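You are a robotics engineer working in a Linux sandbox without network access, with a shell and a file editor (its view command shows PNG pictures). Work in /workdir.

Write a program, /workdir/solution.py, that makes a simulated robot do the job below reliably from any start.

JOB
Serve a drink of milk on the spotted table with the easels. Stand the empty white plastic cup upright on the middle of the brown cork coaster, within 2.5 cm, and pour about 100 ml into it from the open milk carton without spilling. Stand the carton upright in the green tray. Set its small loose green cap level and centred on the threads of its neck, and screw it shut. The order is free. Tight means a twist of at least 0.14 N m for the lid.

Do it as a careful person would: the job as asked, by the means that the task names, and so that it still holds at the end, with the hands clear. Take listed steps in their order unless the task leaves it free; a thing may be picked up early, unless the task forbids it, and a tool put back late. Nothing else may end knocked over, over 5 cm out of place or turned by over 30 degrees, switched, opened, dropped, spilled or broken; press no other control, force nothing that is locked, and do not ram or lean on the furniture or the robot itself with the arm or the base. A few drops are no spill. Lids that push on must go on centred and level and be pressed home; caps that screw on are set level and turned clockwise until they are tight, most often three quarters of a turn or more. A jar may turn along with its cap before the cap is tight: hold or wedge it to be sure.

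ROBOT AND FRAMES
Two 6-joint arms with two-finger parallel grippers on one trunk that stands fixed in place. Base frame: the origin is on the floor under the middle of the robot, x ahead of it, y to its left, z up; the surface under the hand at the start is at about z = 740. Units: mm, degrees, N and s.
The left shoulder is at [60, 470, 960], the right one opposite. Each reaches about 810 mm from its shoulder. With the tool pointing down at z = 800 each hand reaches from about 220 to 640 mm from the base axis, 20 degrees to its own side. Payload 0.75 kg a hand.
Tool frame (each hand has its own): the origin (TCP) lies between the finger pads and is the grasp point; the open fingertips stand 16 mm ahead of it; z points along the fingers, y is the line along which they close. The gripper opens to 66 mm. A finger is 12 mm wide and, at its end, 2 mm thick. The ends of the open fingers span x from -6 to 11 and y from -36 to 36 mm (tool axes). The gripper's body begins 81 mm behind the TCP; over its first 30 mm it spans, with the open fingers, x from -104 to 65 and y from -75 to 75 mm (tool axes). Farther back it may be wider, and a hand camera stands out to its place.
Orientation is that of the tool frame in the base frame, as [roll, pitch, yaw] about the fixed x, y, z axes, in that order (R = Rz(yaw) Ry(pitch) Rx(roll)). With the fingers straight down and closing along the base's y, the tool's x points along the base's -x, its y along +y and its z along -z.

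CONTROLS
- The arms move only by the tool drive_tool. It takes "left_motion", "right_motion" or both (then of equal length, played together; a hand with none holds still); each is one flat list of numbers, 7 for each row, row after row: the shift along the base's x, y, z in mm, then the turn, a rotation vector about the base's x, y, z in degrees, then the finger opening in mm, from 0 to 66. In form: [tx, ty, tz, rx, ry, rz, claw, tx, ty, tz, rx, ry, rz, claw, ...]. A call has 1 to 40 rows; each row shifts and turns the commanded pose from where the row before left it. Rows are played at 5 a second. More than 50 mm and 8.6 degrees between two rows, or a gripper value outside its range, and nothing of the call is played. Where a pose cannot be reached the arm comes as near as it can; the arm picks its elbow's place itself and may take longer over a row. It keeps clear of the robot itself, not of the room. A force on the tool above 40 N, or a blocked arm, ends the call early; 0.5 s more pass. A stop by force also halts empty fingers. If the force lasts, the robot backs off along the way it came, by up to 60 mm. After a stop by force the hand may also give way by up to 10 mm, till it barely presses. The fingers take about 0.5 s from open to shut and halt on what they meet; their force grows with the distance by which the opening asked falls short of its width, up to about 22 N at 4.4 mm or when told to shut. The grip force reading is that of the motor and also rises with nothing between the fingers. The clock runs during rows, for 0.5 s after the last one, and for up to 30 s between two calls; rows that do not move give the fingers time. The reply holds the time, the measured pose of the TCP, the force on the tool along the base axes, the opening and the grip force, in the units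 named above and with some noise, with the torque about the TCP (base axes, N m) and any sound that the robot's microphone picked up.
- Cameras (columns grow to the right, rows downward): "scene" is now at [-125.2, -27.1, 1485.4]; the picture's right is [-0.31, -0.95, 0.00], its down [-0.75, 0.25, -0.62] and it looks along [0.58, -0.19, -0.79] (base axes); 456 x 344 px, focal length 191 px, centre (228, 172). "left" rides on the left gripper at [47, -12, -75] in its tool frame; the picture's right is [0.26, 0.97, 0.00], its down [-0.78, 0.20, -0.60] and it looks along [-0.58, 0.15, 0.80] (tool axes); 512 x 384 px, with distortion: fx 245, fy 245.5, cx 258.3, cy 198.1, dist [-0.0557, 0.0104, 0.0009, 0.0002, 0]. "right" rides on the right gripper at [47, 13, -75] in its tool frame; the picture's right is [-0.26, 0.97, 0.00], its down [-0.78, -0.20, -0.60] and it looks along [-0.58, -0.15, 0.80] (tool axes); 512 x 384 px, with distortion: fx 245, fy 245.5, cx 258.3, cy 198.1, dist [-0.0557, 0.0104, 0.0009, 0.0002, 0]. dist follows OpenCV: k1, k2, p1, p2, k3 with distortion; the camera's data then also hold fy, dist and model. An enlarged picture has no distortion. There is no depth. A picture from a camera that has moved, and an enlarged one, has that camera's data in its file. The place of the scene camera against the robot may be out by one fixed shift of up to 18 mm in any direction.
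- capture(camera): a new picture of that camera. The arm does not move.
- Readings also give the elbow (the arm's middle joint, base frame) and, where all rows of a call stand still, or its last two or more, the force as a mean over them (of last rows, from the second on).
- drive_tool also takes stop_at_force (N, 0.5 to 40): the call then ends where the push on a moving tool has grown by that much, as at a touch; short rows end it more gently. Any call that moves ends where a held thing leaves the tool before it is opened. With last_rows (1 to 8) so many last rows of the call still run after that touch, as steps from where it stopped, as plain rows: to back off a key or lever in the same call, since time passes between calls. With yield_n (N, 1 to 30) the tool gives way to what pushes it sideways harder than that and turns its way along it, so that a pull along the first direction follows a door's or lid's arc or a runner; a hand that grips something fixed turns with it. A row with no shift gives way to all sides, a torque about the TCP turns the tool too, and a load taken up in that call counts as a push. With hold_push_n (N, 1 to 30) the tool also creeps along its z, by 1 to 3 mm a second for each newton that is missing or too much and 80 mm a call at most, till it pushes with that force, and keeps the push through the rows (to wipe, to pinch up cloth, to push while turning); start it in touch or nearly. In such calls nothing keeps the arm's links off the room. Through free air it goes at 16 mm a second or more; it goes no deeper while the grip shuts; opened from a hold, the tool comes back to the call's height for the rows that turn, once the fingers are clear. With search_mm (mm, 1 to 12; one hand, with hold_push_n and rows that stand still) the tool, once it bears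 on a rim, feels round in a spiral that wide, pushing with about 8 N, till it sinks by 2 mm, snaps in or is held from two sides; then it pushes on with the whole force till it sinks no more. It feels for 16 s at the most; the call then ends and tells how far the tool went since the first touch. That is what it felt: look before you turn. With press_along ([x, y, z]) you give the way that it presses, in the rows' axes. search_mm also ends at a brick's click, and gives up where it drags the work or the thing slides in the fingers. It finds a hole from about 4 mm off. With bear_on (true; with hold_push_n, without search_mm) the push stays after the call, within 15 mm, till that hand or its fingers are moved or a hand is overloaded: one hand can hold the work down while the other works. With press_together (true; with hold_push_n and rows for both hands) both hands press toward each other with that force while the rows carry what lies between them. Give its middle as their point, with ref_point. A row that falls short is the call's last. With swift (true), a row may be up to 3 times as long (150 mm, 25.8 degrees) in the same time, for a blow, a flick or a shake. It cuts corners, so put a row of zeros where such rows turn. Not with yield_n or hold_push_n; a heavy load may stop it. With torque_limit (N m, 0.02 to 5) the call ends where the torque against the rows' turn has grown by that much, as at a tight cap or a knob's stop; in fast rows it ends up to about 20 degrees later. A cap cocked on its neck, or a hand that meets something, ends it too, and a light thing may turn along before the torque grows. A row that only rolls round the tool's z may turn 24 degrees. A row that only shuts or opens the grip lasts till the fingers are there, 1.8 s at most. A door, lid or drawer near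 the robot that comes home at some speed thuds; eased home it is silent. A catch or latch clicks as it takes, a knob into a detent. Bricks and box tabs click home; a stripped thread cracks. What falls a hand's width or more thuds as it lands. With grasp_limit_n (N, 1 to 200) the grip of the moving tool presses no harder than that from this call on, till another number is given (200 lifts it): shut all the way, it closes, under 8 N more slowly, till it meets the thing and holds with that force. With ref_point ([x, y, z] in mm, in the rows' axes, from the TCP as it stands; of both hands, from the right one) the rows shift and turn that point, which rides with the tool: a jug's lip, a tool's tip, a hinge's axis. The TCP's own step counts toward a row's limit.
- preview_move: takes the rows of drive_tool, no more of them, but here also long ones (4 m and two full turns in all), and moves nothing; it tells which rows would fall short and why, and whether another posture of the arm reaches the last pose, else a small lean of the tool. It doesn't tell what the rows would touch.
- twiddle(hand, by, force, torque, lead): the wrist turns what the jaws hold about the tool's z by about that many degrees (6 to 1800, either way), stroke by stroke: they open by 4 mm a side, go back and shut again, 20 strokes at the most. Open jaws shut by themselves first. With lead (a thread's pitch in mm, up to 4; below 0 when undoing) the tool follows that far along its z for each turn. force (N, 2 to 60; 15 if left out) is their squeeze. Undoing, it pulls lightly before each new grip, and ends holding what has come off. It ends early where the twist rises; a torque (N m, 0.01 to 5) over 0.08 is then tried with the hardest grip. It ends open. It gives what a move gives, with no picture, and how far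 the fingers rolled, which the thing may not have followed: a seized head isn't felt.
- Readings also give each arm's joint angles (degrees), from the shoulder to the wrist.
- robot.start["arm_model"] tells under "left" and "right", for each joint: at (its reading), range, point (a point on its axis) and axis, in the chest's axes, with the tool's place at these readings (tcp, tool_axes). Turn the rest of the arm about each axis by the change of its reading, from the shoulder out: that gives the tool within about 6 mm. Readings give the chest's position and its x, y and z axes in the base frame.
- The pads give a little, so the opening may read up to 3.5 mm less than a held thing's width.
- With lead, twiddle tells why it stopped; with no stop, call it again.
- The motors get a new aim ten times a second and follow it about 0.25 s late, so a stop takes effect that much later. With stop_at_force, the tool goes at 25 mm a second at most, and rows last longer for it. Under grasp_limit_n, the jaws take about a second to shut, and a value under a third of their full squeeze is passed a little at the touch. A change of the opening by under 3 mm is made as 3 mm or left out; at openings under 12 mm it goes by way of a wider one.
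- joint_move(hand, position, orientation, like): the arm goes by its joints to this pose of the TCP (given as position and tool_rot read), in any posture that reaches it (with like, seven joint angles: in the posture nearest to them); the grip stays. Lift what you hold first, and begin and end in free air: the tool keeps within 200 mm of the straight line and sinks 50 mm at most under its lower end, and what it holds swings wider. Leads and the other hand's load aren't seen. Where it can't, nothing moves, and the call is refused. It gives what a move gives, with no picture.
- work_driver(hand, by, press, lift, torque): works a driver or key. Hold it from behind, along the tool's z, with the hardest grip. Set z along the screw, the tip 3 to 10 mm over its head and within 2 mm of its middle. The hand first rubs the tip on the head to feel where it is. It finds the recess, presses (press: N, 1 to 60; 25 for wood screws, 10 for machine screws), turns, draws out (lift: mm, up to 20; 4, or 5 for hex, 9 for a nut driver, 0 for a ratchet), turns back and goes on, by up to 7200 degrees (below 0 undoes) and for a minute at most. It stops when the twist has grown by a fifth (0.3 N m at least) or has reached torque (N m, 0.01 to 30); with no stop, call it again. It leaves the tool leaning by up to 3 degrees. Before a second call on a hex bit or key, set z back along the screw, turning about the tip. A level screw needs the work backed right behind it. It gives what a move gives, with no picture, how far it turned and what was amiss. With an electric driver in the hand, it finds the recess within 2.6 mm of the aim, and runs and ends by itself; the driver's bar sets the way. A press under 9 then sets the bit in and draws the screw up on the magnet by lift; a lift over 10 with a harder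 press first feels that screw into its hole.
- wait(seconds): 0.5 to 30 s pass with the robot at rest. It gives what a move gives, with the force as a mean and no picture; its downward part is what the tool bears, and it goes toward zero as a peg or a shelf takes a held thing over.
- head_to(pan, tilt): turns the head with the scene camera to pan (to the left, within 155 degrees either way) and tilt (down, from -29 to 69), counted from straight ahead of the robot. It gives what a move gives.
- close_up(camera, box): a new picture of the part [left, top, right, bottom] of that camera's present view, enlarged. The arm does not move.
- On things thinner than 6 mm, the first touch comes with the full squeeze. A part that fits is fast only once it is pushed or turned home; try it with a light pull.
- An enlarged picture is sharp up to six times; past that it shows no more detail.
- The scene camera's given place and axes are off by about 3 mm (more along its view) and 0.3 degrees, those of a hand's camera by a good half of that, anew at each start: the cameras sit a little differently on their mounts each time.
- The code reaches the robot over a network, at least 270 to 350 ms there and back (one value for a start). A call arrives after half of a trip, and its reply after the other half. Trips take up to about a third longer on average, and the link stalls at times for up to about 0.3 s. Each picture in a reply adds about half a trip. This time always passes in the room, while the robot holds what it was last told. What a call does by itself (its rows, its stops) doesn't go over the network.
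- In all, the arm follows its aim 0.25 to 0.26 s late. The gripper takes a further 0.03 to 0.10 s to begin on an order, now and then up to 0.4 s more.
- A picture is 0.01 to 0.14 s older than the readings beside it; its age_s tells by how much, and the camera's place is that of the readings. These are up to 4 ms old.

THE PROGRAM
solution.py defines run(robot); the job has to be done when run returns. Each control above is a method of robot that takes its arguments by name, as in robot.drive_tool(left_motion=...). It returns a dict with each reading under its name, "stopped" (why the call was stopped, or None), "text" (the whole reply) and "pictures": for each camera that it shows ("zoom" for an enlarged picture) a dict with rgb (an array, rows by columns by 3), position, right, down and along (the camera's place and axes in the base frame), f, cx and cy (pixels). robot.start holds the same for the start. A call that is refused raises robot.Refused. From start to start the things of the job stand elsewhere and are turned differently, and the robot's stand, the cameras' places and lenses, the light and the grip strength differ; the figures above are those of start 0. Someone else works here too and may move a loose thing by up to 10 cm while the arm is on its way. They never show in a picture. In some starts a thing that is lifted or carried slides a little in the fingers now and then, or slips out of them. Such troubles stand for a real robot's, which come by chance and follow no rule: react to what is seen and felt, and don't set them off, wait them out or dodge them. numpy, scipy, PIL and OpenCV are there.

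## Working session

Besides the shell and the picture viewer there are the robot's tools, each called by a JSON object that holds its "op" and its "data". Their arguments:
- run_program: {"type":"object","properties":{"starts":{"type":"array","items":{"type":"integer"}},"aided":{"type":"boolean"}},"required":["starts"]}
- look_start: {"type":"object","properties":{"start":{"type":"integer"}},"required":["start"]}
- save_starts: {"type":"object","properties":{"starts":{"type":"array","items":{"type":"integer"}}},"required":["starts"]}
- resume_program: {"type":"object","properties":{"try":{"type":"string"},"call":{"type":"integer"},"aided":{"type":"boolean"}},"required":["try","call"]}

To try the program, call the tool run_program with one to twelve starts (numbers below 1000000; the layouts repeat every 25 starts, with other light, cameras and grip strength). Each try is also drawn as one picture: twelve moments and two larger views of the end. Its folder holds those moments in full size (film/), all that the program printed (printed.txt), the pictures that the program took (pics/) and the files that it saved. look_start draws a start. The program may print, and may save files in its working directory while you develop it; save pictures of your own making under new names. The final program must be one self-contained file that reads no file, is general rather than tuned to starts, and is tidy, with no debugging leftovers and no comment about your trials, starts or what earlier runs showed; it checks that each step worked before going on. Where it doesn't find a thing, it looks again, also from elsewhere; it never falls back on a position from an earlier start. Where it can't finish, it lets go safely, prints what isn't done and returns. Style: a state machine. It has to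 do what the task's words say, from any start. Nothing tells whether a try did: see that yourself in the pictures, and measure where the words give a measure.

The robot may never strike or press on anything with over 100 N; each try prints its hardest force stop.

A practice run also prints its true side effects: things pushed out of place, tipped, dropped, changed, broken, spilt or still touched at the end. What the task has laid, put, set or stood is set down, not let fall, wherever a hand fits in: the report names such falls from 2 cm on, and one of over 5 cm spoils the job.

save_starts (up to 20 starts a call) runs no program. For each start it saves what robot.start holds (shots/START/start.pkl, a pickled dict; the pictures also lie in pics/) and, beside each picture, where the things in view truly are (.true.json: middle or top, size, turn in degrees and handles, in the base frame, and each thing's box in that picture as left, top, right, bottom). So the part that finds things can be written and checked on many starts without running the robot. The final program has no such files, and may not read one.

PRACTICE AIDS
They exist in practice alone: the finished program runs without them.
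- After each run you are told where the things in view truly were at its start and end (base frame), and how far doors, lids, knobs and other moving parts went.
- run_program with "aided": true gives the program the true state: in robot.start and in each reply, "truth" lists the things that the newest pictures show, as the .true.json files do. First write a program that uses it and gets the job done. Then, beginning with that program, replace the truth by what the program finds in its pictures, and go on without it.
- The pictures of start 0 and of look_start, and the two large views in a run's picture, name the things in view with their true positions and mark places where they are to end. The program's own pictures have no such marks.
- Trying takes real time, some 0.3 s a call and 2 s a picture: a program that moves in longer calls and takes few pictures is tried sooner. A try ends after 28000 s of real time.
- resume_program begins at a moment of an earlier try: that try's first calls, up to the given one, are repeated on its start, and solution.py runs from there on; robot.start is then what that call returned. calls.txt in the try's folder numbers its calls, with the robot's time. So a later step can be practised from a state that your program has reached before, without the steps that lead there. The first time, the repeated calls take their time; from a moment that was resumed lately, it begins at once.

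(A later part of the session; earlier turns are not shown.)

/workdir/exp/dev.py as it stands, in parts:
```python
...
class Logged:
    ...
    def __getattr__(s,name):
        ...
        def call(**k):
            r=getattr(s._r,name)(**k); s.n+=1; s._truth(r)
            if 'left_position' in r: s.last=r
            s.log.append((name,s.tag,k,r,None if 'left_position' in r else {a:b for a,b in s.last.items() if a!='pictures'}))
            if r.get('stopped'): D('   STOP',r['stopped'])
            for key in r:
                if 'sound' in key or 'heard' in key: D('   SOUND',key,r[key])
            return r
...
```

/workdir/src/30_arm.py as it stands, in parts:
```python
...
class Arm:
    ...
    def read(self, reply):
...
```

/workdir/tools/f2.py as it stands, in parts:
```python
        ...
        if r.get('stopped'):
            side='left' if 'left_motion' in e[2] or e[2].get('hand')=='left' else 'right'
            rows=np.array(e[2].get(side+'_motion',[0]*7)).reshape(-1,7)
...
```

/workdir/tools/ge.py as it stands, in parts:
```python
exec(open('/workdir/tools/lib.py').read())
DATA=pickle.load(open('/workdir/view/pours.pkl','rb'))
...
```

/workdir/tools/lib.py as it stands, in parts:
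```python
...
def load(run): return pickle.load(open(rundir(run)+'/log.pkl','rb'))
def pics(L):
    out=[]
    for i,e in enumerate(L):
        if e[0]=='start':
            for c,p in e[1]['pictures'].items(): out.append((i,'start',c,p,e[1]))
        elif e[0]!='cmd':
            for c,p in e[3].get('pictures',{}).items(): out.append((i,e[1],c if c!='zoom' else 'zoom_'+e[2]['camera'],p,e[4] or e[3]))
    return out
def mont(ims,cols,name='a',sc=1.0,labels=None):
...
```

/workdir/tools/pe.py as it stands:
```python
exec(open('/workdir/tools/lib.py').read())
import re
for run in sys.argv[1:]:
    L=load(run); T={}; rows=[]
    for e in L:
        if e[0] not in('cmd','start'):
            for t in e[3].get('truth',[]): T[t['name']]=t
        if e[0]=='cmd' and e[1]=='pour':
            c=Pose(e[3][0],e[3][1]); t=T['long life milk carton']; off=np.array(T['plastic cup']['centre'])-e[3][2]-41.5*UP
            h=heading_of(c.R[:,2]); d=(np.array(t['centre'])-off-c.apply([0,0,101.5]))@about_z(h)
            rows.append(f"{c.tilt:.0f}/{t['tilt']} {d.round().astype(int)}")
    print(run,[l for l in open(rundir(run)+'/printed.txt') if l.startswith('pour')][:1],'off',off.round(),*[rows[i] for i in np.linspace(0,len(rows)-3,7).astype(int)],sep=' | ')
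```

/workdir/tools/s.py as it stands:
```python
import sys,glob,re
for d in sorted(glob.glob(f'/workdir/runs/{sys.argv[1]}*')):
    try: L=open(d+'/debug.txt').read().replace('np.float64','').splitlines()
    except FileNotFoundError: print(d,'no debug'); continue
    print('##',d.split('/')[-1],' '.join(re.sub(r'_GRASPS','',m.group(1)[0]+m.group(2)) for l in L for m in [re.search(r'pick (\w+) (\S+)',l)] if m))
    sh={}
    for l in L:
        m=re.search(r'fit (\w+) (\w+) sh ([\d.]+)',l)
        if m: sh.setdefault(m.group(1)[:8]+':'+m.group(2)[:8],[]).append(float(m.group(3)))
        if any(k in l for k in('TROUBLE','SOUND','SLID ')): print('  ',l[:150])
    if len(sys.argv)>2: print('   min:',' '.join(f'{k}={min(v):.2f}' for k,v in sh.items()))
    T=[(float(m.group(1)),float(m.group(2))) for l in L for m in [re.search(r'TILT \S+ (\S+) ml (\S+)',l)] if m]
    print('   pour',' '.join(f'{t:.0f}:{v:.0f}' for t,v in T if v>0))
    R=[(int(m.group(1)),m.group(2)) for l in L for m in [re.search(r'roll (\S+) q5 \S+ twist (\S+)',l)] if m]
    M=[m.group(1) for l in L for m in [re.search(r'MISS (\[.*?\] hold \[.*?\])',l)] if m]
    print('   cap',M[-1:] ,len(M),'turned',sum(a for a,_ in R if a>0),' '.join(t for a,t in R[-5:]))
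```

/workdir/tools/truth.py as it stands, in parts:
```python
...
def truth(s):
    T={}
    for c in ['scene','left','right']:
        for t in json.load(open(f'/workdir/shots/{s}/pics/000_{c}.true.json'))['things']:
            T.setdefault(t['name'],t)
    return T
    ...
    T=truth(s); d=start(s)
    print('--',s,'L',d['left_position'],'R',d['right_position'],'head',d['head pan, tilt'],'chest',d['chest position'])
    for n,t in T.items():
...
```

{"op": "run_program", "data": {"starts": [6,11,13,14,20,23], "aided": true}}

```text
start 6: the program ran to its end; ended at 525 s after 292 calls; force stops 1, the hardest at 40 N; side effects: none; picture: runs/039_start6/film.png
truly, at the start (base frame, mm): plastic cup middle [469.0, -230.0, 782.0], turned -109.0 degrees; cork coaster back middle [360.0, -270.0, 742.0], turned 180.0 degrees; long life milk carton middle [272.0, -140.0, 842.0], turned 117.0 degrees; finished tray top [340.0, 40.0, 744.0], turned -90.0 degrees; finished work tray middle [340.0, 40.0, 752.0], turned -90.0 degrees; pencil sketch middle [405.0, -225.0, 740.0], its own corners [[396.0, -44.0, 740.0], [231.0, -173.0, 740.0], [414.0, -407.0, 741.0], [579.0, -278.0, 740.0]], 100% lying open; coloured pencil middle [278.0, -349.0, 744.0], turned -160.0 degrees; lid middle [300.0, 170.0, 745.0], turned 180.0 degrees; near table easel board middle [573.0, 178.0, 909.0], turned to 56.2 degrees (shut 20.0, open 80.0); flower painting middle [540.0, 228.0, 885.0], turned -90.0 degrees; blank canvas middle [553.0, -582.0, 952.0], turned -90.0 degrees; far table easel board middle [543.0, -572.0, 909.0], turned to 56.2 degrees (shut 20.0, open 80.0)
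truly, at the end (base frame, mm): plastic cup middle [358.0, -269.0, 786.0], turned -109.0 degrees; cork coaster back middle [364.0, -269.0, 742.0], turned -179.0 degrees; long life milk carton middle [326.0, 41.0, 845.0], turned 74.0 degrees; blank canvas middle [553.0, -582.0, 952.0], turned -90.0 degrees; far table easel board middle [543.0, -572.0, 909.0], turned to 56.2 degrees (shut 20.0, open 80.0); pencil sketch middle [365.0, -685.0, 740.0], its own corners [[465.0, -585.0, 740.0], [255.0, -596.0, 740.0], [265.0, -785.0, 740.0], [474.0, -775.0, 740.0]], 100% lying open; lid middle [326.0, 41.0, 945.0], turned -130.0 degrees; flower painting middle [540.0, 228.0, 885.0], turned -90.0 degrees; coloured pencil middle [278.0, -349.0, 744.0], turned -161.0 degrees; near table easel board middle [573.0, 178.0, 909.0], turned to 56.2 degrees (shut 20.0, open 80.0)
truly, parts that move: near table easel board turns from 20 (shut) to 80 (open) degrees: 56.2 at the start, 56.2 to 56.2 on the way, 56.2 at the end; far table easel board turns from 20 (shut) to 80 (open) degrees: 56.2 at the start, 56.2 to 56.2 on the way, 56.2 at the end; far table easel stay turns from -45 (shut) to 60 (open) degrees: 0.2 at the start, 0.2 to 0.2 on the way, 0.2 at the end; near table easel stay turns from -45 (shut) to 60 (open) degrees: 0.2 at the start, 0.2 to 0.2 on the way, 0.2 at the end
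stage_carton: stopped in row 10 (right hand): the force on the tool passed its limit at 40 N (the readings are from after the stop); the commanded pose is now the measured one
pour h80 s75 m19
Done: 94 ml served, carton shut and in the tray.
calls 292 t 522.1 cpu 58

start 11: the program ran to its end; ended at 434 s after 255 calls; force stops 0; side effects: none; picture: runs/039_start11/film.png
truly, at the start (base frame, mm): plastic cup middle [542.0, -144.0, 782.0], turned 52.0 degrees; cork coaster back middle [410.0, -270.0, 742.0], turned 180.0 degrees; long life milk carton middle [303.0, -174.0, 842.0], turned 8.0 degrees; finished tray top [390.0, 40.0, 744.0], turned -90.0 degrees; finished work tray middle [390.0, 40.0, 752.0], turned -90.0 degrees; pencil sketch middle [455.0, -225.0, 740.0], its own corners [[446.0, -44.0, 740.0], [281.0, -173.0, 740.0], [464.0, -407.0, 741.0], [629.0, -278.0, 740.0]], 100% lying open; coloured pencil middle [328.0, -349.0, 744.0], turned -160.0 degrees; lid middle [350.0, 170.0, 745.0], turned 180.0 degrees; near table easel board middle [623.0, 178.0, 909.0], turned to 56.2 degrees (shut 20.0, open 80.0); flower painting middle [590.0, 228.0, 885.0], turned -90.0 degrees; far table easel board middle [593.0, -572.0, 909.0], turned to 56.2 degrees (shut 20.0, open 80.0); blank canvas middle [603.0, -582.0, 952.0], turned -90.0 degrees
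truly, at the end (base frame, mm): plastic cup middle [417.0, -269.0, 786.0], turned 59.0 degrees; cork coaster back middle [415.0, -268.0, 742.0], turned 180.0 degrees; long life milk carton middle [356.0, 42.0, 845.0], turned -91.0 degrees; blank canvas middle [603.0, -582.0, 952.0], turned -90.0 degrees; far table easel board middle [593.0, -572.0, 909.0], turned to 56.2 degrees (shut 20.0, open 80.0); pencil sketch middle [415.0, -685.0, 740.0], its own corners [[515.0, -585.0, 740.0], [305.0, -596.0, 740.0], [315.0, -785.0, 740.0], [524.0, -775.0, 740.0]], 100% lying open; coloured pencil middle [328.0, -349.0, 744.0], turned -160.0 degrees; lid middle [356.0, 42.0, 945.0], turned -133.0 degrees; flower painting middle [590.0, 228.0, 885.0], turned -90.0 degrees
truly, parts that move: near table easel board turns from 20 (shut) to 80 (open) degrees: 56.2 at the start, 56.2 to 56.2 on the way, 56.2 at the end; far table easel board turns from 20 (shut) to 80 (open) degrees: 56.2 at the start, 56.2 to 56.2 on the way, 56.2 at the end; far table easel stay turns from -45 (shut) to 60 (open) degrees: 0.2 at the start, 0.2 to 0.2 on the way, 0.2 at the end
pour h90 s75 m25
Done: 99 ml served, carton shut and in the tray.
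calls 255 t 431.6 cpu 40

start 13: the program ran to its end; ended at 243 s after 122 calls; force stops 0; side effects: none; picture: runs/039_start13/film.png
truly, at the start (base frame, mm): plastic cup middle [573.0, -285.0, 782.0], turned 32.0 degrees; cork coaster back middle [316.0, -196.0, 742.0], turned 25.0 degrees; long life milk carton middle [487.0, -122.0, 842.0], turned 107.0 degrees; finished tray top [340.0, 40.0, 744.0], turned -90.0 degrees; finished work tray middle [340.0, 40.0, 752.0], turned -90.0 degrees; lid middle [300.0, 170.0, 745.0], turned 180.0 degrees; near table easel board middle [573.0, 178.0, 909.0], turned to 56.2 degrees (shut 20.0, open 80.0); flower painting middle [540.0, 228.0, 885.0], turned -90.0 degrees; blank canvas middle [553.0, -582.0, 952.0], turned -90.0 degrees; far table easel board middle [543.0, -572.0, 909.0], turned to 56.2 degrees (shut 20.0, open 80.0); coloured pencil middle [278.0, -349.0, 744.0], turned -160.0 degrees; pencil sketch middle [405.0, -225.0, 740.0], its own corners [[396.0, -44.0, 740.0], [231.0, -173.0, 740.0], [414.0, -407.0, 741.0], [579.0, -278.0, 740.0]], 100% lying open
truly, at the end (base frame, mm): plastic cup middle [583.0, -294.0, 782.0], turned 40.0 degrees; cork coaster back middle [316.0, -196.0, 742.0], turned 25.0 degrees; long life milk carton middle [340.0, 48.0, 845.0], turned 75.0 degrees; finished tray top [340.0, 40.0, 744.0], turned -90.0 degrees; blank canvas middle [553.0, -582.0, 952.0], turned -90.0 degrees; far table easel board middle [543.0, -572.0, 909.0], turned to 56.2 degrees (shut 20.0, open 80.0); pencil sketch middle [365.0, -685.0, 740.0], its own corners [[465.0, -585.0, 740.0], [255.0, -596.0, 740.0], [265.0, -785.0, 740.0], [474.0, -775.0, 740.0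]], 100% lying open; coloured pencil middle [278.0, -349.0, 744.0], turned -160.0 degrees; flower painting middle [540.0, 228.0, 885.0], turned -90.0 degrees; lid middle [300.0, 170.0, 745.0], turned 180.0 degrees; near table easel board middle [573.0, 178.0, 909.0], turned to 56.2 degrees (shut 20.0, open 80.0)
truly, parts that move: near table easel board turns from 20 (shut) to 80 (open) degrees: 56.2 at the start, 56.2 to 56.2 on the way, 56.2 at the end; far table easel board turns from 20 (shut) to 80 (open) degrees: 56.2 at the start, 56.2 to 56.2 on the way, 56.2 at the end; far table easel stay turns from -45 (shut) to 60 (open) degrees: 0.2 at the start, 0.2 to 0.2 on the way, 0.2 at the end; near table easel stay turns from -45 (shut) to 60 (open) degrees: 0.2 at the start, 0.2 to 0.2 on the way, 0.2 at the end
set_cup: the cup did not come up with the hand
take_cup: no way to move the cup
take_cup: no way to move the cup
take_cup: no way to move the cup
take_cup: no way to move the cup
take_cup: no way to move the cup
take_cup: no way to move the cup
take_cup: no way to move the cup
Not done: the cup is not on the coaster; the cup holds only 0 ml; the cap is not screwed on
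calls 122 t 240.4 cpu 73

start 14: the program ran to its end; ended at 640 s after 404 calls; force stops 0; side effects: none; picture: runs/039_start14/film.png
truly, at the start (base frame, mm): plastic cup middle [369.0, -89.0, 782.0], turned 136.0 degrees; cork coaster back middle [310.0, -220.0, 742.0], turned 180.0 degrees; long life milk carton middle [246.0, -93.0, 842.0], turned 107.0 degrees; finished tray top [290.0, 90.0, 744.0], turned -90.0 degrees; finished work tray middle [290.0, 90.0, 752.0], turned -90.0 degrees; near table easel board middle [523.0, 228.0, 909.0], turned to 56.2 degrees (shut 20.0, open 80.0); flower painting middle [490.0, 278.0, 885.0], turned -90.0 degrees; lid middle [250.0, 220.0, 745.0], turned 180.0 degrees; blank canvas middle [503.0, -532.0, 952.0], turned -90.0 degrees; pencil sketch middle [355.0, -175.0, 740.0], its own corners [[346.0, 6.0, 740.0], [181.0, -123.0, 741.0], [364.0, -357.0, 741.0], [529.0, -228.0, 740.0]], 100% lying open; far table easel board middle [493.0, -522.0, 909.0], turned to 56.2 degrees (shut 20.0, open 80.0); coloured pencil middle [228.0, -299.0, 744.0], turned -160.0 degrees
truly, at the end (base frame, mm): plastic cup middle [306.0, -219.0, 786.0], turned 147.0 degrees; cork coaster back middle [313.0, -219.0, 742.0], turned 177.0 degrees; long life milk carton middle [290.0, 88.0, 845.0], turned 59.0 degrees; finished work tray middle [291.0, 90.0, 752.0], turned -90.0 degrees; pencil sketch middle [355.0, -175.0, 740.0], its own corners [[346.0, 7.0, 740.0], [181.0, -123.0, 740.0], [364.0, -357.0, 741.0], [529.0, -228.0, 740.0]], 100% lying open; lid middle [208.0, 276.0, 745.0], turned 180.0 degrees; near table easel board middle [523.0, 228.0, 909.0], turned to 56.2 degrees (shut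 20.0, open 80.0); flower painting middle [490.0, 278.0, 885.0], turned -90.0 degrees; near table easel middle [602.0, 228.0, 760.0], turned 180.0 degrees
truly, parts that move: near table easel board turns from 20 (shut) to 80 (open) degrees: 56.2 at the start, 56.2 to 56.2 on the way, 56.2 at the end; far table easel board turns from 20 (shut) to 80 (open) degrees: 56.2 at the start, 56.2 to 56.2 on the way, 56.2 at the end; far table easel stay turns from -45 (shut) to 60 (open) degrees: 0.2 at the start, 0.2 to 0.2 on the way, 0.2 at the end; near table easel stay turns from -45 (shut) to 60 (open) degrees: 0.2 at the start, 0.2 to 0.2 on the way, 0.2 at the end
pour h100 s75 m19
seat_cap: the cap did not come up with the hand
seat_cap: the cap did not come up with the hand
take_cap: the cap is not to be seen
take_cap: the cap is not to be seen
take_cap: the cap is not to be seen
take_cap: the cap is not to be seen
take_cap: the cap is not to be seen
take_cap: the cap is not to be seen
Not done: the cap is not screwed on
calls 404 t 639.4 cpu 94

start 20: the program ran to its end; ended at 492 s after 270 calls; force stops 0; side effects: none; picture: runs/039_start20/film.png
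truly, at the start (base frame, mm): plastic cup middle [511.0, -161.0, 782.0], turned -5.0 degrees; cork coaster back middle [444.0, -270.0, 742.0], turned -177.0 degrees; long life milk carton middle [394.0, -112.0, 842.0], turned 140.0 degrees; finished tray top [340.0, 40.0, 744.0], turned -90.0 degrees; finished work tray middle [340.0, 40.0, 752.0], turned -90.0 degrees; lid middle [300.0, 170.0, 745.0], turned -180.0 degrees; near table easel board middle [573.0, 178.0, 909.0], turned to 56.2 degrees (shut 20.0, open 80.0); flower painting middle [539.0, 228.0, 885.0], turned -90.0 degrees; pencil sketch middle [405.0, -225.0, 740.0], its own corners [[396.0, -43.0, 740.0], [231.0, -173.0, 740.0], [414.0, -407.0, 741.0], [579.0, -277.0, 740.0]], 100% lying open; coloured pencil middle [278.0, -349.0, 744.0], turned -160.0 degrees
truly, at the end (base frame, mm): plastic cup middle [441.0, -263.0, 786.0], turned -6.0 degrees; cork coaster back middle [446.0, -271.0, 742.0], turned -176.0 degrees; long life milk carton middle [309.0, 45.0, 845.0], turned -90.0 degrees; blank canvas middle [553.0, -582.0, 952.0], turned -90.0 degrees; far table easel board middle [543.0, -572.0, 909.0], turned to 56.2 degrees (shut 20.0, open 80.0); pencil sketch middle [365.0, -685.0, 740.0], its own corners [[465.0, -585.0, 740.0], [255.0, -596.0, 740.0], [265.0, -785.0, 740.0], [475.0, -774.0, 740.0]], 100% lying open; lid middle [309.0, 45.0, 945.0], turned -135.0 degrees; coloured pencil middle [278.0, -349.0, 744.0], turned -160.0 degrees; flower painting middle [539.0, 228.0, 885.0], turned -90.0 degrees
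truly, parts that move: near table easel board turns from 20 (shut) to 80 (open) degrees: 56.2 at the start, 56.2 to 56.2 on the way, 56.2 at the end; far table easel board turns from 20 (shut) to 80 (open) degrees: 56.2 at the start, 56.2 to 56.2 on the way, 56.2 at the end; far table easel stay turns from -45 (shut) to 60 (open) degrees: 0.2 at the start, 0.2 to 0.2 on the way, 0.2 at the end
pour h70 s90 m9
Done: 102 ml served, carton shut and in the tray.
calls 270 t 488.8 cpu 55

start 23: the program ran to its end; ended at 453 s after 259 calls; force stops 0; side effects: none; picture: runs/039_start23/film.png
truly, at the start (base frame, mm): plastic cup middle [548.0, -175.0, 782.0], turned 19.0 degrees; cork coaster back middle [354.0, -143.0, 742.0], turned 96.0 degrees; long life milk carton middle [515.0, -13.0, 842.0], turned 12.0 degrees; finished tray top [390.0, 140.0, 744.0], turned -90.0 degrees; coloured pencil middle [328.0, -249.0, 744.0], turned -160.0 degrees; pencil sketch middle [455.0, -125.0, 740.0], its own corners [[446.0, 56.0, 740.0], [281.0, -73.0, 740.0], [464.0, -307.0, 741.0], [629.0, -178.0, 740.0]], 100% lying open; finished work tray middle [390.0, 140.0, 752.0], turned -90.0 degrees; lid middle [350.0, 270.0, 745.0], turned 180.0 degrees; near table easel board middle [623.0, 278.0, 909.0], turned to 56.2 degrees (shut 20.0, open 80.0); flower painting middle [590.0, 328.0, 885.0], turned -90.0 degrees
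truly, at the end (base frame, mm): plastic cup middle [354.0, -142.0, 786.0], turned 26.0 degrees; cork coaster back middle [354.0, -142.0, 742.0], turned 97.0 degrees; long life milk carton middle [376.0, 155.0, 845.0], turned 76.0 degrees; lid middle [376.0, 155.0, 945.0], turned -134.0 degrees; blank canvas middle [603.0, -482.0, 952.0], turned -90.0 degrees; pencil sketch middle [415.0, -585.0, 740.0], its own corners [[515.0, -485.0, 740.0], [305.0, -496.0, 740.0], [315.0, -685.0, 740.0], [525.0, -675.0, 740.0]], 100% lying open; far table easel board middle [593.0, -472.0, 909.0], turned to 56.2 degrees (shut 20.0, open 80.0); flower painting middle [590.0, 328.0, 885.0], turned -90.0 degrees; near table easel board middle [623.0, 278.0, 909.0], turned to 56.2 degrees (shut 20.0, open 80.0)
truly, parts that move: near table easel board turns from 20 (shut) to 80 (open) degrees: 56.2 at the start, 56.2 to 56.2 on the way, 56.2 at the end; far table easel board turns from 20 (shut) to 80 (open) degrees: 56.2 at the start, 56.2 to 56.2 on the way, 56.2 at the end; far table easel stay turns from -45 (shut) to 60 (open) degrees: 0.2 at the start, 0.2 to 0.2 on the way, 0.2 at the end; near table easel stay turns from -45 (shut) to 60 (open) degrees: 0.2 at the start, 0.2 to 0.2 on the way, 0.2 at the end
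pour h110 s75 m24
Done: 95 ml served, carton shut and in the tray.
calls 259 t 450.2 cpu 79
```

```bash
cd /workdir; python tools/s.py 039; python tools/pe.py 039_start{6,11,13,14,20,23}
```

```text
## 039_start11 rTOP[0] rRIM[0] rSIDE[0] lCAP[0]
   pour 96:46 96:58 97:74 97:88 97:97 83:97 82:99
   cap ['[-0.3  0.5  4.6] hold [ 0.1 -0.1 16.3]'] 3 turned 271 -0.04 0.06 0.16 0.27 0.29
## 039_start13 rTOP[6] rRIM[2]
   [57 151]   LOAD cup slide 10.7 SLID tilt 4 [ 577.4 -298.1  794.1] ([586.0, -291.0, 794.0], 40.0, 6)
   [62 164] !! TROUBLE the cup did not come up with the hand
   [73 182] !! TROUBLE no way to move the cup
   [80 190] !! TROUBLE no way to move the cup
   [87 199] !! TROUBLE no way to move the cup
   [94 208] !! TROUBLE no way to move the cup
   [101 216] !! TROUBLE no way to move the cup
   [108 223] !! TROUBLE no way to move the cup
   [115 232] !! TROUBLE no way to move the cup
   pour 
   cap [] 0 turned 0 
## 039_start14 rTOP[1] rRIM[4] rSIDE[1] lCAP[0] lCAP[0]
   [225 378]   LOAD cap slide 6.0 SLID tilt 2 [261.3 220.1 897.1] ([244.0, 224.0, 897.0], -180.0, 2)
   [230 392] !! TROUBLE the cap did not come up with the hand
   [267 462]   LOAD cap slide 3.7 SLID tilt 2 [240.8 249.9 974.2] ([225.0, 252.0, 974.0], 180.0, 2)
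   [272 478] !! TROUBLE the cap did not come up with the hand
   [292 505] !! TROUBLE the cap is not to be seen
   [311 527] !! TROUBLE the cap is not to be seen
   [330 548] !! TROUBLE the cap is not to be seen
   [349 570] !! TROUBLE the cap is not to be seen
   [368 591] !! TROUBLE the cap is not to be seen
   [387 613] !! TROUBLE the cap is not to be seen
   pour 97:28 98:35 99:52 99:68 100:85 100:88 100:97 86:93 86:91
   cap [] 0 turned 0 
## 039_start20 rTOP[1] rRIM[0] rSIDE[0] lCAP[0]
   [90 204]   LOAD carton slide 9.9 SLID tilt 0 [315.5  20.9 901.8] ([307.0, 21.0, 904.0], -105.0, 1)
   [194 341]   LOAD carton slide 14.0 SLID tilt 4 [313.2  42.  910.4] ([308.0, 42.0, 907.0], -90.0, 4)
   pour 97:37 98:55 98:70 98:86 98:97 83:103 84:102
   cap ['[-0.3  0.8  4.6] hold [ 0.7 -0.  16.7]'] 3 turned 278 -0.05 0.13 0.2 0.3 0.36
## 039_start23 rRIM[5] rSIDE[1] lCAP[0]
   pour 96:22 97:37 98:56 98:74 98:84 98:97 84:91 84:88 98:105 84:93 84:95
   cap ['[-0.4  0.2  5.8] hold [-1.9  0.1 18.5]'] 6 turned 271 0.06 0.05 0.15 0.26 0.28
## 039_start6 rTOP[1] rTOP[1] rRIM[4] rSIDE[0] lCAP[0]
   [21 49] !! TROUBLE stopped in row 10 (right hand): the force on the tool passed its limit at 40 N (the readings are from after the stop); the commande
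   pour 95:24 96:40 97:56 97:74 98:86 97:98 84:94 83:94
   cap ['[-0.1  0.5  5.2] hold [-0.2 -0.  17.3]'] 3 turned 271 0.05 -0.02 0.11 0.25 0.3
039_start6 | ['pour h80 s75 m19\n'] | off | [ 4. -4.  0.] | 66/66 [3 1 2] | 80/80 [2 2 1] | 83/83 [2 2 2] | 88/88 [2 1 2] | 92/92 [2 2 2] | 95/95 [3 1 2] | 97/97 [2 1 2]
039_start11 | ['pour h90 s75 m25\n'] | off | [13.  6.  0.] | 66/65 [2 1 0] | 80/80 [1 1 0] | 83/83 [ 1  1 -1] | 88/87 [1 1 0] | 91/91 [ 1  1 -1] | 95/95 [1 1 0] | 97/97 [1 1 0]Traceback (most recent call last):
  File "/workdir/tools/pe.py", line 12, in <module>
    print(run,[l for l in open(rundir(run)+'/printed.txt') if l.startswith('pour')][:1],'off',off.round(),*[rows[i] for i in np.linspace(0,len(rows)-3,7).astype(int)],sep=' | ')
                                                                                                            ~~~~^^^
IndexError: list index out of range
```

```bash
cd /workdir; awk '/== take_cup/{f=1} f' runs/039_start13/debug.txt | grep -v "choose\|confirm\|in_sight" | head -36 | cut -c1-200; echo; echo ---- 6; awk '/TROUBLE/{print; exit} {print}' runs/039_start6/debug.txt | tail -12 | cut -c1-220
```

```text
[40 108] == take_cup cpu 44
[40 108]   pick right RIM_GRASPS[2] yaw -39 merit 23 [ 30.9  52.3  59.3 148.7 -69.1  79.7]
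[42 122]   jump r [25.6  5.9 88.3 67.3 18.8 22.2] -> [31.3  9.7 85.6 74.8  9.9 27.6]
[43 124]   jump r [31.   8.6 85.9 73.3 10.4 28.4] -> [ 31.9  21.5  76.7  98.4 -17.7  45. ]
[45 128]   sight right True [ 0.4  0.2  0.4  0.3 -0.3 -0.1]
[48 133]   sight right True [ 1.   0.3  0.   0.1 -0.  -0. ]
[48 133]   fit CUP aim sh 0.63 d [-0.3  0.1  0.  -0.   0.   0. ] mid [ 567.1 -294.5  781.5] -39 0 true ([573.0, -285.0, 782.0], 32.0, 1)
[51 140]   go r [ 578.9 -255.7  839.8] gap [-1.4  0.8  0.5 -0.   0.3  0.3] calls 3 open 31.9 F [ 2.  -0.3 -1.6]
[52 140]   sight right True [ 1.   0.1  0.5 -0.  -0.1 -0. ]
[52 140]   fit CUP aim sh 0.65 d [-0.1 -0.1  0.  -0.   0.  -0. ] mid [ 567.  -294.6  781.5] -39 0 true ([573.0, -285.0, 782.0], 32.0, 1)
[53 144]   go r [ 588.  -268.9  811. ] gap [ 0.5  0.3 -1.6  0.   0.2  0.1] calls 1 open 31.9 F [-13.5  -7.2  -0.5]
[54 144]    TRUTH MOVED plastic cup [573.0, -285.0, 782.0] -> [579.0, -285.0, 782.0] 36.0 2
[54 147]   grip r (0, 8) 6.2 17.0 moved [1.4 0.2 2.8]
[54 147] == set_cup cpu 49
[55 147]   carry merit 6  [array([ 589. , -269. ,  837.4]), array([ 459.8, -224.1,  837.4]), array([ 330.6, -179.3,  837.4])] q [ 31.1  52.4  58.2 148.6 -69.9  79.7] burden 12.7
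[56 151]   go r [ 589.  -269.   837.4] gap [-0.4 -0.3  2.   0.2 -0.2  0.1] calls 1 open 4.1 F [14.2  8.8 -0.4]
[57 151]   fit CUP g sh 0.27 d [-0.6  0.6  0.9  0.8 -1.5 -0. ] mid [ 566.8 -294.3  803. ] -39 1 true ([586.0, -291.0, 794.0], 40.0, 6)
[57 151]   fit CUP g sh 0.43 d [11.9 -2.7 -1.9  1.4 -4.1  0.1] mid [ 577.4 -298.1  794.1] -39 4 true ([586.0, -291.0, 794.0], 40.0, 6)
[57 151]   fit CUP g sh 0.42 d [12.3 -4.2  1.5 -0.  -9.7 -0. ] mid [ 573.8 -298.5  790. ] -40 10 true ([586.0, -291.0, 794.0], 40.0, 6)
[57 151]   fit CUP g sh 0.20 d [-1.8 -0.5  3.7 -0.8 -0.8  0. ] mid [ 566.1 -294.4  785.7] -39 1 true ([586.0, -291.0, 794.0], 40.0, 6)
[57 151]   fit CUP g sh 0.24 d [ 0.8  0.6 -2.9 -0.3 -2.3  0. ] mid [ 567.6 -293.7  770.1] -39 2 true ([586.0, -291.0, 794.0], 40.0, 6)
[57 151]   LEARN [ 7.5  0.2 -6.2] [-3.7  2.3 -0.1]
[57 151]   LOAD cup slide 10.7 SLID tilt 4 [ 577.4 -298.1  794.1] ([586.0, -291.0, 794.0], 40.0, 6)
[58 155]   go r [ 583.  -264.3  830.7] gap [-0.2 -0.1 -1.7 -0.1  0.   0.1] calls 1 open 4.1 F [6.3 5.2 0.2]
[59 158]   go r [ 583.2 -264.2  816.7] gap [-1.1  0.6 -5.4  0.1  0.4 -0.3] calls 1 open 4.1 F [-3.2 -1.8  6.9]
[60 159]   relax [ 0.3  0.   0.5  0.  -0.   0. ]
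[60 159]   set [ 2.4 -0.5  0.8] ([577.0, -288.0, 783.0], 40.0, 4)
[61 159]    TRUTH MOVED plastic cup [577.0, -288.0, 783.0] -> [583.0, -294.0, 782.0] 40.0 0
[61 161]   grip r (32,) 31.9 0.0 moved [-0.5  0.3 -0.4]
[62 164]   go r [ 571.8 -241.8  870.9] gap [ 1.  -0.3  3.2  0.1 -0.2 -0.1] calls 1 open 31.9 F [17.8 12.4  0.9]
[62 164] !! TROUBLE the cup did not come up with the hand
[62 164] == recover cpu 50
[64 167] == survey cpu 50
[66 175]   jump r [ 29.1  22.4  72.2  96.2 -18.7  39.2] -> [27.2 11.8 81.  75.7  6.1 25.6]
[67 176]   jump r [27.3 12.7 80.1 75.1  5.8 26.4] -> [20.3  7.1 84.5 64.7 18.1 19.5]
[73 182] == take_cup cpu 51

---- 6
[11 8]   in_sight coaster 0.69
[11 8]   pick right TOP_GRASPS[1] yaw 118 merit 25 [ 48.8   8.8 111.9  20.7  54.5 -80.3]
[13 34]   sight right True [-0.7  0.4  0.4 -0.1  0.3  0.2]
[14 34]   fit CARTON confirm sh 0.97 d [-0.   0.   0.  -0.  -0.  -0.1] mid [ 266.5 -135.4  841.8] 118 0 true ([272.0, -140.0, 842.0], 117.0, 0)
[16 38]   sight right False [-0.5 -1.4 -0.3 -0.1  0.1  0.1]
[16 38]   fit CARTON aim sh 0.80 d [-1.   0.  -0.4 -0.   0.  -0.3] mid [ 265.5 -135.3  841.3] 117 0 true ([272.0, -140.0, 842.0], 117.0, 0)
[19 45]   go r [ 265.5 -135.3  956.6] gap [ 1.4  0.1  0.5  0.1 -0.2  0.1] calls 3 open 66.0 F [ 2.6  3.4 -0.6]
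[20 45]   sight right False [-0.5 -1.1 -0.3 -0.1  0.   0.1]
[20 45]   fit CARTON aim sh 0.79 d [-0.   0.1 -0.2 -0.   0.  -0.1] mid [ 265.5 -135.2  841.2] 117 0 true ([272.0, -140.0, 842.0], 117.0, 0)
[21 45]    TRUTH MOVED long life milk carton [272.0, -140.0, 842.0] -> [282.0, -133.0, 844.0] 117.0 7
[21 49]    STOP stopped in row 10 (right hand): the force on the tool passed its limit at 40 N (the readings are from after the stop); the commanded pose is now the measured one
[21 49] !! TROUBLE stopped in row 10 (right hand): the force on the tool passed its limit at 40 N (the readings are from after the stop); the commanded pose is now the measured one
```

```bash
cd /workdir && awk '/== take_cap/{f=1} f' runs/039_start14/debug.txt | grep -v "choose\|  sight" | head -75 | cut -c1-190
```

```text
[203 332] == take_cap cpu 43
[204 332]   fit CAP confirm sh 1.00 d [ 0. -0. -0.  0. -0.  0.] mid [265.9 217.3 745.5] 0 0 true ([250.0, 220.0, 745.0], 180.0, 0)
[204 332]   pick left CAP_GRASPS[0] yaw -120 merit 6 [ 52.8  21.3 129.2  -0.   29.6 -67.4]
[208 348]   fit CAP confirm sh 1.00 d [-0.  0. -0.  0. -0.  0.] mid [265.9 217.3 745.5] 0 0 true ([250.0, 220.0, 745.0], 180.0, 0)
[210 352]   fit CAP aim sh 1.00 d [-0.  -0.4 -0.  -0.   0.   0. ] mid [265.9 216.9 745.5] -120 0 true ([250.0, 220.0, 745.0], 180.0, 0)
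[211 355]   go l [265.9 216.9 773.5] gap [-0.4  0.1 -0.4 -0.1  0.   0. ] calls 1 open 44.1 F [ 3.5 -5.4 -2.2]
[212 355]   fit CAP aim sh 1.00 d [-0.3 -0.1 -0.  -0.   0.  -0. ] mid [265.5 216.8 745.5] -120 0 true ([250.0, 220.0, 745.0], 180.0, 0)
[219 364]   go l [265.5 216.8 757.5] gap [ 0.3 -1.8 -6.4 -0.3 -0.4  0.2] calls 7 open 44.1 F [1.  0.1 5. ]
[220 366]   grip l (0, 19) 26.1 17.6 moved [-0.3  0.8 -0.4]
[220 366] == seat_cap cpu 50
[220 366]   carry merit 9  [array([265. , 219.4, 913.5]), array([418.8, 191.7, 952.3]), array([303.6,  86.1, 991. ])] q [ 53.6  20.1 129.5   0.4  30.8 -67.1] burden 7.1
[224 378]   go l [265.  219.4 913.5] gap [ 2.4 -3.3 -1.9 -1.1 -0.8  0. ] calls 4 open 26.1 F [-1.   3.2 -0.5]
[225 378]   fit CAP g sh 0.59 d [-1.4  0.9 -0.2 -0.  -0.   0. ] mid [259.9 221.  896.9] -120 2 true ([244.0, 224.0, 897.0], -180.0, 2)
[225 378]   fit CAP g sh 0.48 d [-2.  -0.3  2.  -0.  -0.  -0. ] mid [259.2 219.9 893. ] -120 2 true ([244.0, 224.0, 897.0], -180.0, 2)
[225 378]   fit CAP g sh 0.42 d [-2.9 -2.2  3.1  0.  -0.  -0. ] mid [258.1 218.2 887.2] -120 2 true ([244.0, 224.0, 897.0], -180.0, 2)
[225 378]   fit CAP g sh 0.35 d [-3.9 -4.4  3.4  0.  -0.  -0. ] mid [257.1 216.1 880.5] -120 2 true ([244.0, 224.0, 897.0], -180.0, 2)
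[225 378]   fit CAP g sh 0.29 d [-5.  -7.1  3.9  0.  -0.  -0. ] mid [255.7 213.6 872. ] -120 2 true ([244.0, 224.0, 897.0], -180.0, 2)
[225 378]   LOAD cap slide 6.0 SLID tilt 2 [261.3 220.1 897.1] ([244.0, 224.0, 897.0], -180.0, 2)
[226 384]   go l [265.  219.4 772.5] gap [  9.8 -12.8  -1.5  -1.7  -1.3   0. ] calls 1 open 26.1 F [ 0.8  0.6 -3.3]
[227 386]   go l [255.2 232.2 758.6] gap [ 4.9 -4.9 -5.7 -0.9 -0.7  0.1] calls 1 open 26.1 F [ 2.5 -2.6 17.7]
[228 388]   relax [-3.2  4.1  0.8  1.4  0.6  0.1]
[228 388]   set [-19.1  23.3   1.5] ([230.0, 245.0, 747.0], -180.0, 5)
[229 389]   grip l (44,) 44.1 0.1 moved [-0.5  0.6 -0.3]
[230 392]   go l [249.1 238.2 805. ] gap [ 1.1 -1.6 -5.3 -0.9 -0.1  0. ] calls 1 open 44.1 F [ 2.2 -0.9 -2.8]
[230 392] !! TROUBLE the cap did not come up with the hand
[230 392] == recover cpu 52
[232 395] == survey cpu 52
[233 401]   in_sight cup 0.11
[235 401]   search cup (array([ 351. , -106.4,  740. ]), np.float64(0.31))
[236 401]   fit CUP confirm sh 0.32 d [-0.2  0.1 -0.   0.   0.  -0.5] mid [ 350.8 -106.3  781.5] 1 0 true ([306.0, -219.0, 786.0], 147.0, 0)
[236 401]   in_sight tray 0.48
[237 401]   fit TRAY confirm sh 0.52 d [ 0.  -0.4  0.  -0.   0.   0. ] mid [338.8  86.8 752.5] 0 0 true ([291.0, 90.0, 752.0], -90.0, 0)
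[237 401]   in_sight coaster 0.18
[239 401]   search coaster None
[240 401]   fit CAP confirm sh 0.78 d [-0.2  1.8 -0.   0.  -0.  -0. ] mid [246.3 241.9 745.5] -120 0 true ([231.0, 244.0, 745.0], -180.0, 0)
[240 401] == take_cap cpu 55
[241 401]   fit CAP confirm sh 0.78 d [-0.  0. -0.  0. -0. -0.] mid [246.3 241.9 745.5] -120 0 true ([231.0, 244.0, 745.0], -180.0, 0)
[241 401]   pick left CAP_GRASPS[0] yaw 180 merit 8 [  54.1   18.   136.1   -0.    25.8 -126.3]
[244 416]   fit CAP confirm sh 0.98 d [ 0.  0. -0.  0. -0. -0.] mid [246.3 241.9 745.5] -120 0 true ([231.0, 244.0, 745.0], -180.0, 0)
[246 421]   fit CAP aim sh 0.98 d [-0.6 -0.7  0.   0.   0.  -0. ] mid [245.7 241.2 745.5] 180 0 true ([231.0, 244.0, 745.0], -180.0, 0)
[253 435]   go l [245.7 241.2 773.5] gap [ 3.  -3.9 -4.8 -0.9 -0.7 -0. ] calls 7 open 44.1 F [ 0.9 -1.3 -5.4]
[254 435]   fit CAP aim sh 0.95 d [-0.2 -0.3 -0.  -0.   0.   0. ] mid [245.5 240.9 745.5] 180 0 true ([231.0, 244.0, 745.0], -180.0, 0)
[261 448]   go l [245.5 240.9 757.5] gap [ 2.9 -4.  -4.2 -1.  -0.7 -0.3] calls 7 open 44.1 F [ 2.4 -3.7 -9.9]
[262 448]    TRUTH MOVED lid [231.0, 244.0, 745.0] -> [231.0, 249.0, 746.0] -180.0 0
[262 450]   grip l (0, 19) 26.1 17.2 moved [0.1 0.2 0.3]
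[262 450] == seat_cap cpu 58
[262 450]   carry merit 11  [array([242.7, 245.1, 990. ]), array([274.9, 164.4, 990. ]), array([307.1,  83.8, 990. ])] q [  54.4   17.1  136.1   -0.4   28.  -125.2] burden 6.4
[266 462]   go l [242.7 245.1 990. ] gap [ 4.  -4.4 -0.2 -1.4 -1.4  0.4] calls 4 open 26.1 F [-2.5  4.5 -2.4]
[267 462]   fit CAP g sh 0.98 d [ 1.   4.3  0.9 -0.   0.   0. ] mid [240.8 249.9 974.2] 179 2 true ([225.0, 252.0, 974.0], 180.0, 2)
[267 462]   LEARN [-0.9 -4.4  0.8] [-0.  0. -0.]
[267 462]   LOAD cap slide 3.7 SLID tilt 2 [240.8 249.9 974.2] ([225.0, 252.0, 974.0], 180.0, 2)
[268 469]   go l [241.8 240.7 770.2] gap [ 14.8 -19.5  -5.8  -2.3  -1.6  -0.2] calls 1 open 26.1 F [-4.9  4.5 -5.3]
[269 472]   go l [227.  260.2 756.3] gap [ 3.3 -6.5 -6.4 -0.9 -0.8 -0. ] calls 1 open 26.1 F [ 0.6 -1.8 11. ]
[270 474]   relax [-3.2  4.1  4.5  1.2  0.9 -0. ]
[270 474]   set [-22.5  31.7   5.9] ([208.0, 277.0, 751.0], -179.0, 6)
[271 474]    TRUTH MOVED lid [208.0, 277.0, 751.0] -> [208.0, 276.0, 745.0] 180.0 0
[271 475]   grip l (44,) 44.1 0.0 moved [ 0.1 -0.1  0.2]
[272 478]   go l [223.2 266.9 806.9] gap [-0.4  2.1 -8.8 -0.1 -0.3  0.4] calls 1 open 44.1 F [ 6.2 -6.5 -2.4]
[272 478] !! TROUBLE the cap did not come up with the hand
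[272 478] == recover cpu 60
[274 481] == survey cpu 60
[275 489]   in_sight cup 0.1
[277 489]   search cup (array([ 351.2, -106.4,  740. ]), np.float64(0.3))
[278 489]   fit CUP confirm sh 0.31 d [-0.4  0.2 -0.   0.   0.  -0.6] mid [ 350.8 -106.1  781.5] 1 0 true ([306.0, -219.0, 786.0], 147.0, 0)
[278 489]   in_sight tray 0.48
[279 489]   fit TRAY confirm sh 0.52 d [-0.  -0.   0.  -0.   0.   0.1] mid [338.8  86.8 752.5] 0 0 true ([291.0, 90.0, 752.0], -90.0, 0)
[279 489]   in_sight coaster 0.19
[281 489]   search coaster None
[282 489]   fit CAP confirm sh 0.16 d [ 0.9  1.2  0.  -0.  -0.   0. ] mid [223.8 273.8 745.5] -180 0 true ([208.0, 276.0, 745.0], 180.0, 0)
[284 489]   search cap (array([251.7, 158.5, 740. ]), np.float64(0.28))
[285 489]   fit CAP confirm sh 0.26 d [-1.7 -1.5 -0.   0.  -0.  -0. ] mid [250.  157.  749.5] 0 0 true ([208.0, 276.0, 745.0], 180.0, 0)
[287 500]   search cap (array([223.6, 273.1, 740. ]), np.float64(1.0))
[287 500]   fit CAP confirm sh 1.00 d [ 0.   0.  -0.   0.  -0.   0.1] mid [223.6 273.1 745.5] 0 0 true ([208.0, 276.0, 745.0], 180.0, 0)
[288 505] == take_cap cpu 63
[289 505]   fit CAP confirm sh 0.16 d [ 0.3  0.8  0.  -0.  -0.   0. ] mid [223.8 273.9 745.5] 0 0 true ([208.0, 276.0, 745.0], 180.0, 0)
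```

```bash
cd /workdir && cat > /tmp/t.py <<'E'
exec(open('/workdir/tools/lib.py').read())
def calls(run): return [None]+[e for e in load(run) if e[0] not in('cmd','start')]
C=calls('039_start14')
for n in (213,214,216,219,226): 
    e=C[n]; r=e[3]; m=np.array(e[2]['left_motion']).reshape(-1,7)
    print(n,m[:,:3].sum(0),r['left_position'],r['left_ft_force'],r['left_joint angles'],repr(r['text'][:230]))
C6=calls('039_start6')
for n in (17,18,19,21): 
    e=C6[n]; r=e[3]; m=np.array(e[2]['right_motion']).reshape(-1,7)
    print(n,len(m),m[:,:3].sum(0),r['right_position'],r['right_ft_force'],r['right_joint angles'],r['right_tool_rot'])
C13=calls('039_start13')
P=lambda e:list(e[3]['pictures'].values())[0]['rgb']
mont([P(C6[20]),P(C[212]),P(C[225]),P(C13[52]),P(C13[57]),P(C[282])],3,sc=0.9,labels=['6 before descent','14 above cap','14 lifted','13 before','13 lifted','14 scene cap'])
sys.path.insert(0,'/workdir/tools'); from truth import truth
print([(s,truth(s)['lid']['centre'][:2]) for s in range(25) if 'lid' in truth(s)])
E
python /tmp/t.py
```

```text
213 [ -0.52  -0.32 -16.32] [247.2, 213.0, 765.4] [2.9, -2.8, 6.5] [54.2, 19.9, 0.0, 128.9, -1.0, 29.9, -69.3] 't: 357.5\nleft_position: [247.2, 213.0, 765.4]\nleft_tool_rot: [178.6, 0.0, 55.7]\nleft_ft_force: [2.9, -2.8, 6.5]\nleft_ft_torque: [0.3, 0.23, 0.08]\nleft_opening: 44.1\nleft_grip_force: 0.1\nleft_joint angles: [54.2, 19.9, 0.0, 128.9, '
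214 [ 0.02 -1.02 -5.76] [247.0, 213.2, 765.2] [2.4, -2.3, 5.7] [54.2, 19.9, 0.0, 129.0, -1.0, 29.8, -69.3] 't: 358.5\nleft_position: [247.0, 213.2, 765.2]\nleft_tool_rot: [178.6, 0.0, 55.6]\nleft_ft_force: [2.4, -2.3, 5.7]\nleft_ft_torque: [0.29, 0.24, 0.06]\nleft_opening: 44.1\nleft_grip_force: 0.0\nleft_joint angles: [54.2, 19.9, 0.0, 129.0,'
216 [-2.64  2.86 -5.77] [246.8, 213.6, 764.8] [1.9, -1.7, 5.2] [54.2, 19.9, 0.0, 129.0, -1.0, 29.8, -69.3] 't: 360.6\nleft_position: [246.8, 213.6, 764.8]\nleft_tool_rot: [178.7, 0.0, 55.6]\nleft_ft_force: [1.9, -1.7, 5.2]\nleft_ft_torque: [0.2, 0.24, 0.01]\nleft_opening: 44.1\nleft_grip_force: 0.0\nleft_joint angles: [54.2, 19.9, 0.0, 129.0, '
219 [-0.67  0.05 -0.14] [246.4, 214.0, 764.4] [1.0, 0.1, 5.0] [54.2, 20.0, 0.0, 129.1, -1.1, 29.8, -69.3] 't: 363.6\nleft_position: [246.4, 214.0, 764.4]\nleft_tool_rot: [178.7, -0.1, 55.6]\nleft_ft_force: [1.0, 0.1, 5.0]\nleft_ft_torque: [0.16, 0.17, 0.0]\nleft_opening: 44.1\nleft_grip_force: 0.0\nleft_joint angles: [54.2, 20.0, 0.0, 129.1, '
226 [  -5.31    5.54 -139.03] [237.4, 228.6, 774.5] [0.8, 0.6, -3.3] [54.0, 17.1, 0.0, 131.2, -1.0, 32.8, -69.4] 't: 383.6\nleft_position: [237.4, 228.6, 774.5]\nleft_tool_rot: [-179.2, -0.8, 55.7]\nleft_ft_force: [0.8, 0.6, -3.3]\nleft_ft_torque: [0.11, 0.02, -0.08]\nleft_opening: 26.1\nleft_grip_force: 16.9\nleft_joint angles: [54.0, 17.1, 0.0, 13'
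17 8 [ -0.92  -0.21 -13.43] [268.4, -139.4, 955.0] [0.5, 1.4, -3.2] [49.0, 4.3, 0.0, 107.4, 19.9, 62.0, -76.8] [-179.4, 19.1, -62.6]
18 4 [0.83 0.73 0.98] [271.1, -137.2, 958.6] [3.8, 3.7, 0.1] [48.7, 4.3, 0.0, 106.8, 20.2, 62.1, -76.9] [-178.9, 19.6, -62.7]
19 4 [-1.05 -0.43 -0.75] [268.1, -138.1, 956.5] [2.6, 3.4, -0.6] [49.0, 4.2, 0.0, 107.2, 20.1, 62.1, -76.9] [-179.4, 19.4, -62.6]
21 13 [  2.03   0.28 -52.16] [286.3, -129.7, 942.7] [-2.2, -1.3, -0.8] [47.8, 4.8, 0.0, 110.3, 22.6, 52.5, -82.1] [-172.4, 21.7, -60.7]
[(0, [300.0, 170.0]), (1, [350.0, 270.0]), (2, [300.0, 220.0]), (3, [350.0, 170.0]), (4, [350.0, 320.0]), (5, [250.0, 170.0]), (6, [300.0, 170.0]), (7, [300.0, 170.0]), (8, [400.0, 220.0]), (9, [400.0, 270.0]), (10, [300.0, 270.0]), (11, [350.0, 170.0]), (12, [400.0, 320.0]), (13, [300.0, 170.0]), (14, [250.0, 220.0]), (15, [450.0, 270.0]), (16, [400.0, 320.0]), (17, [300.0, 270.0]), (18, [300.0, 220.0]), (19, [350.0, 220.0]), (20, [300.0, 170.0]), (21, [300.0, 170.0]), (22, [300.0, 170.0]), (23, [350.0, 270.0]), (24, [250.0, 220.0])]
```

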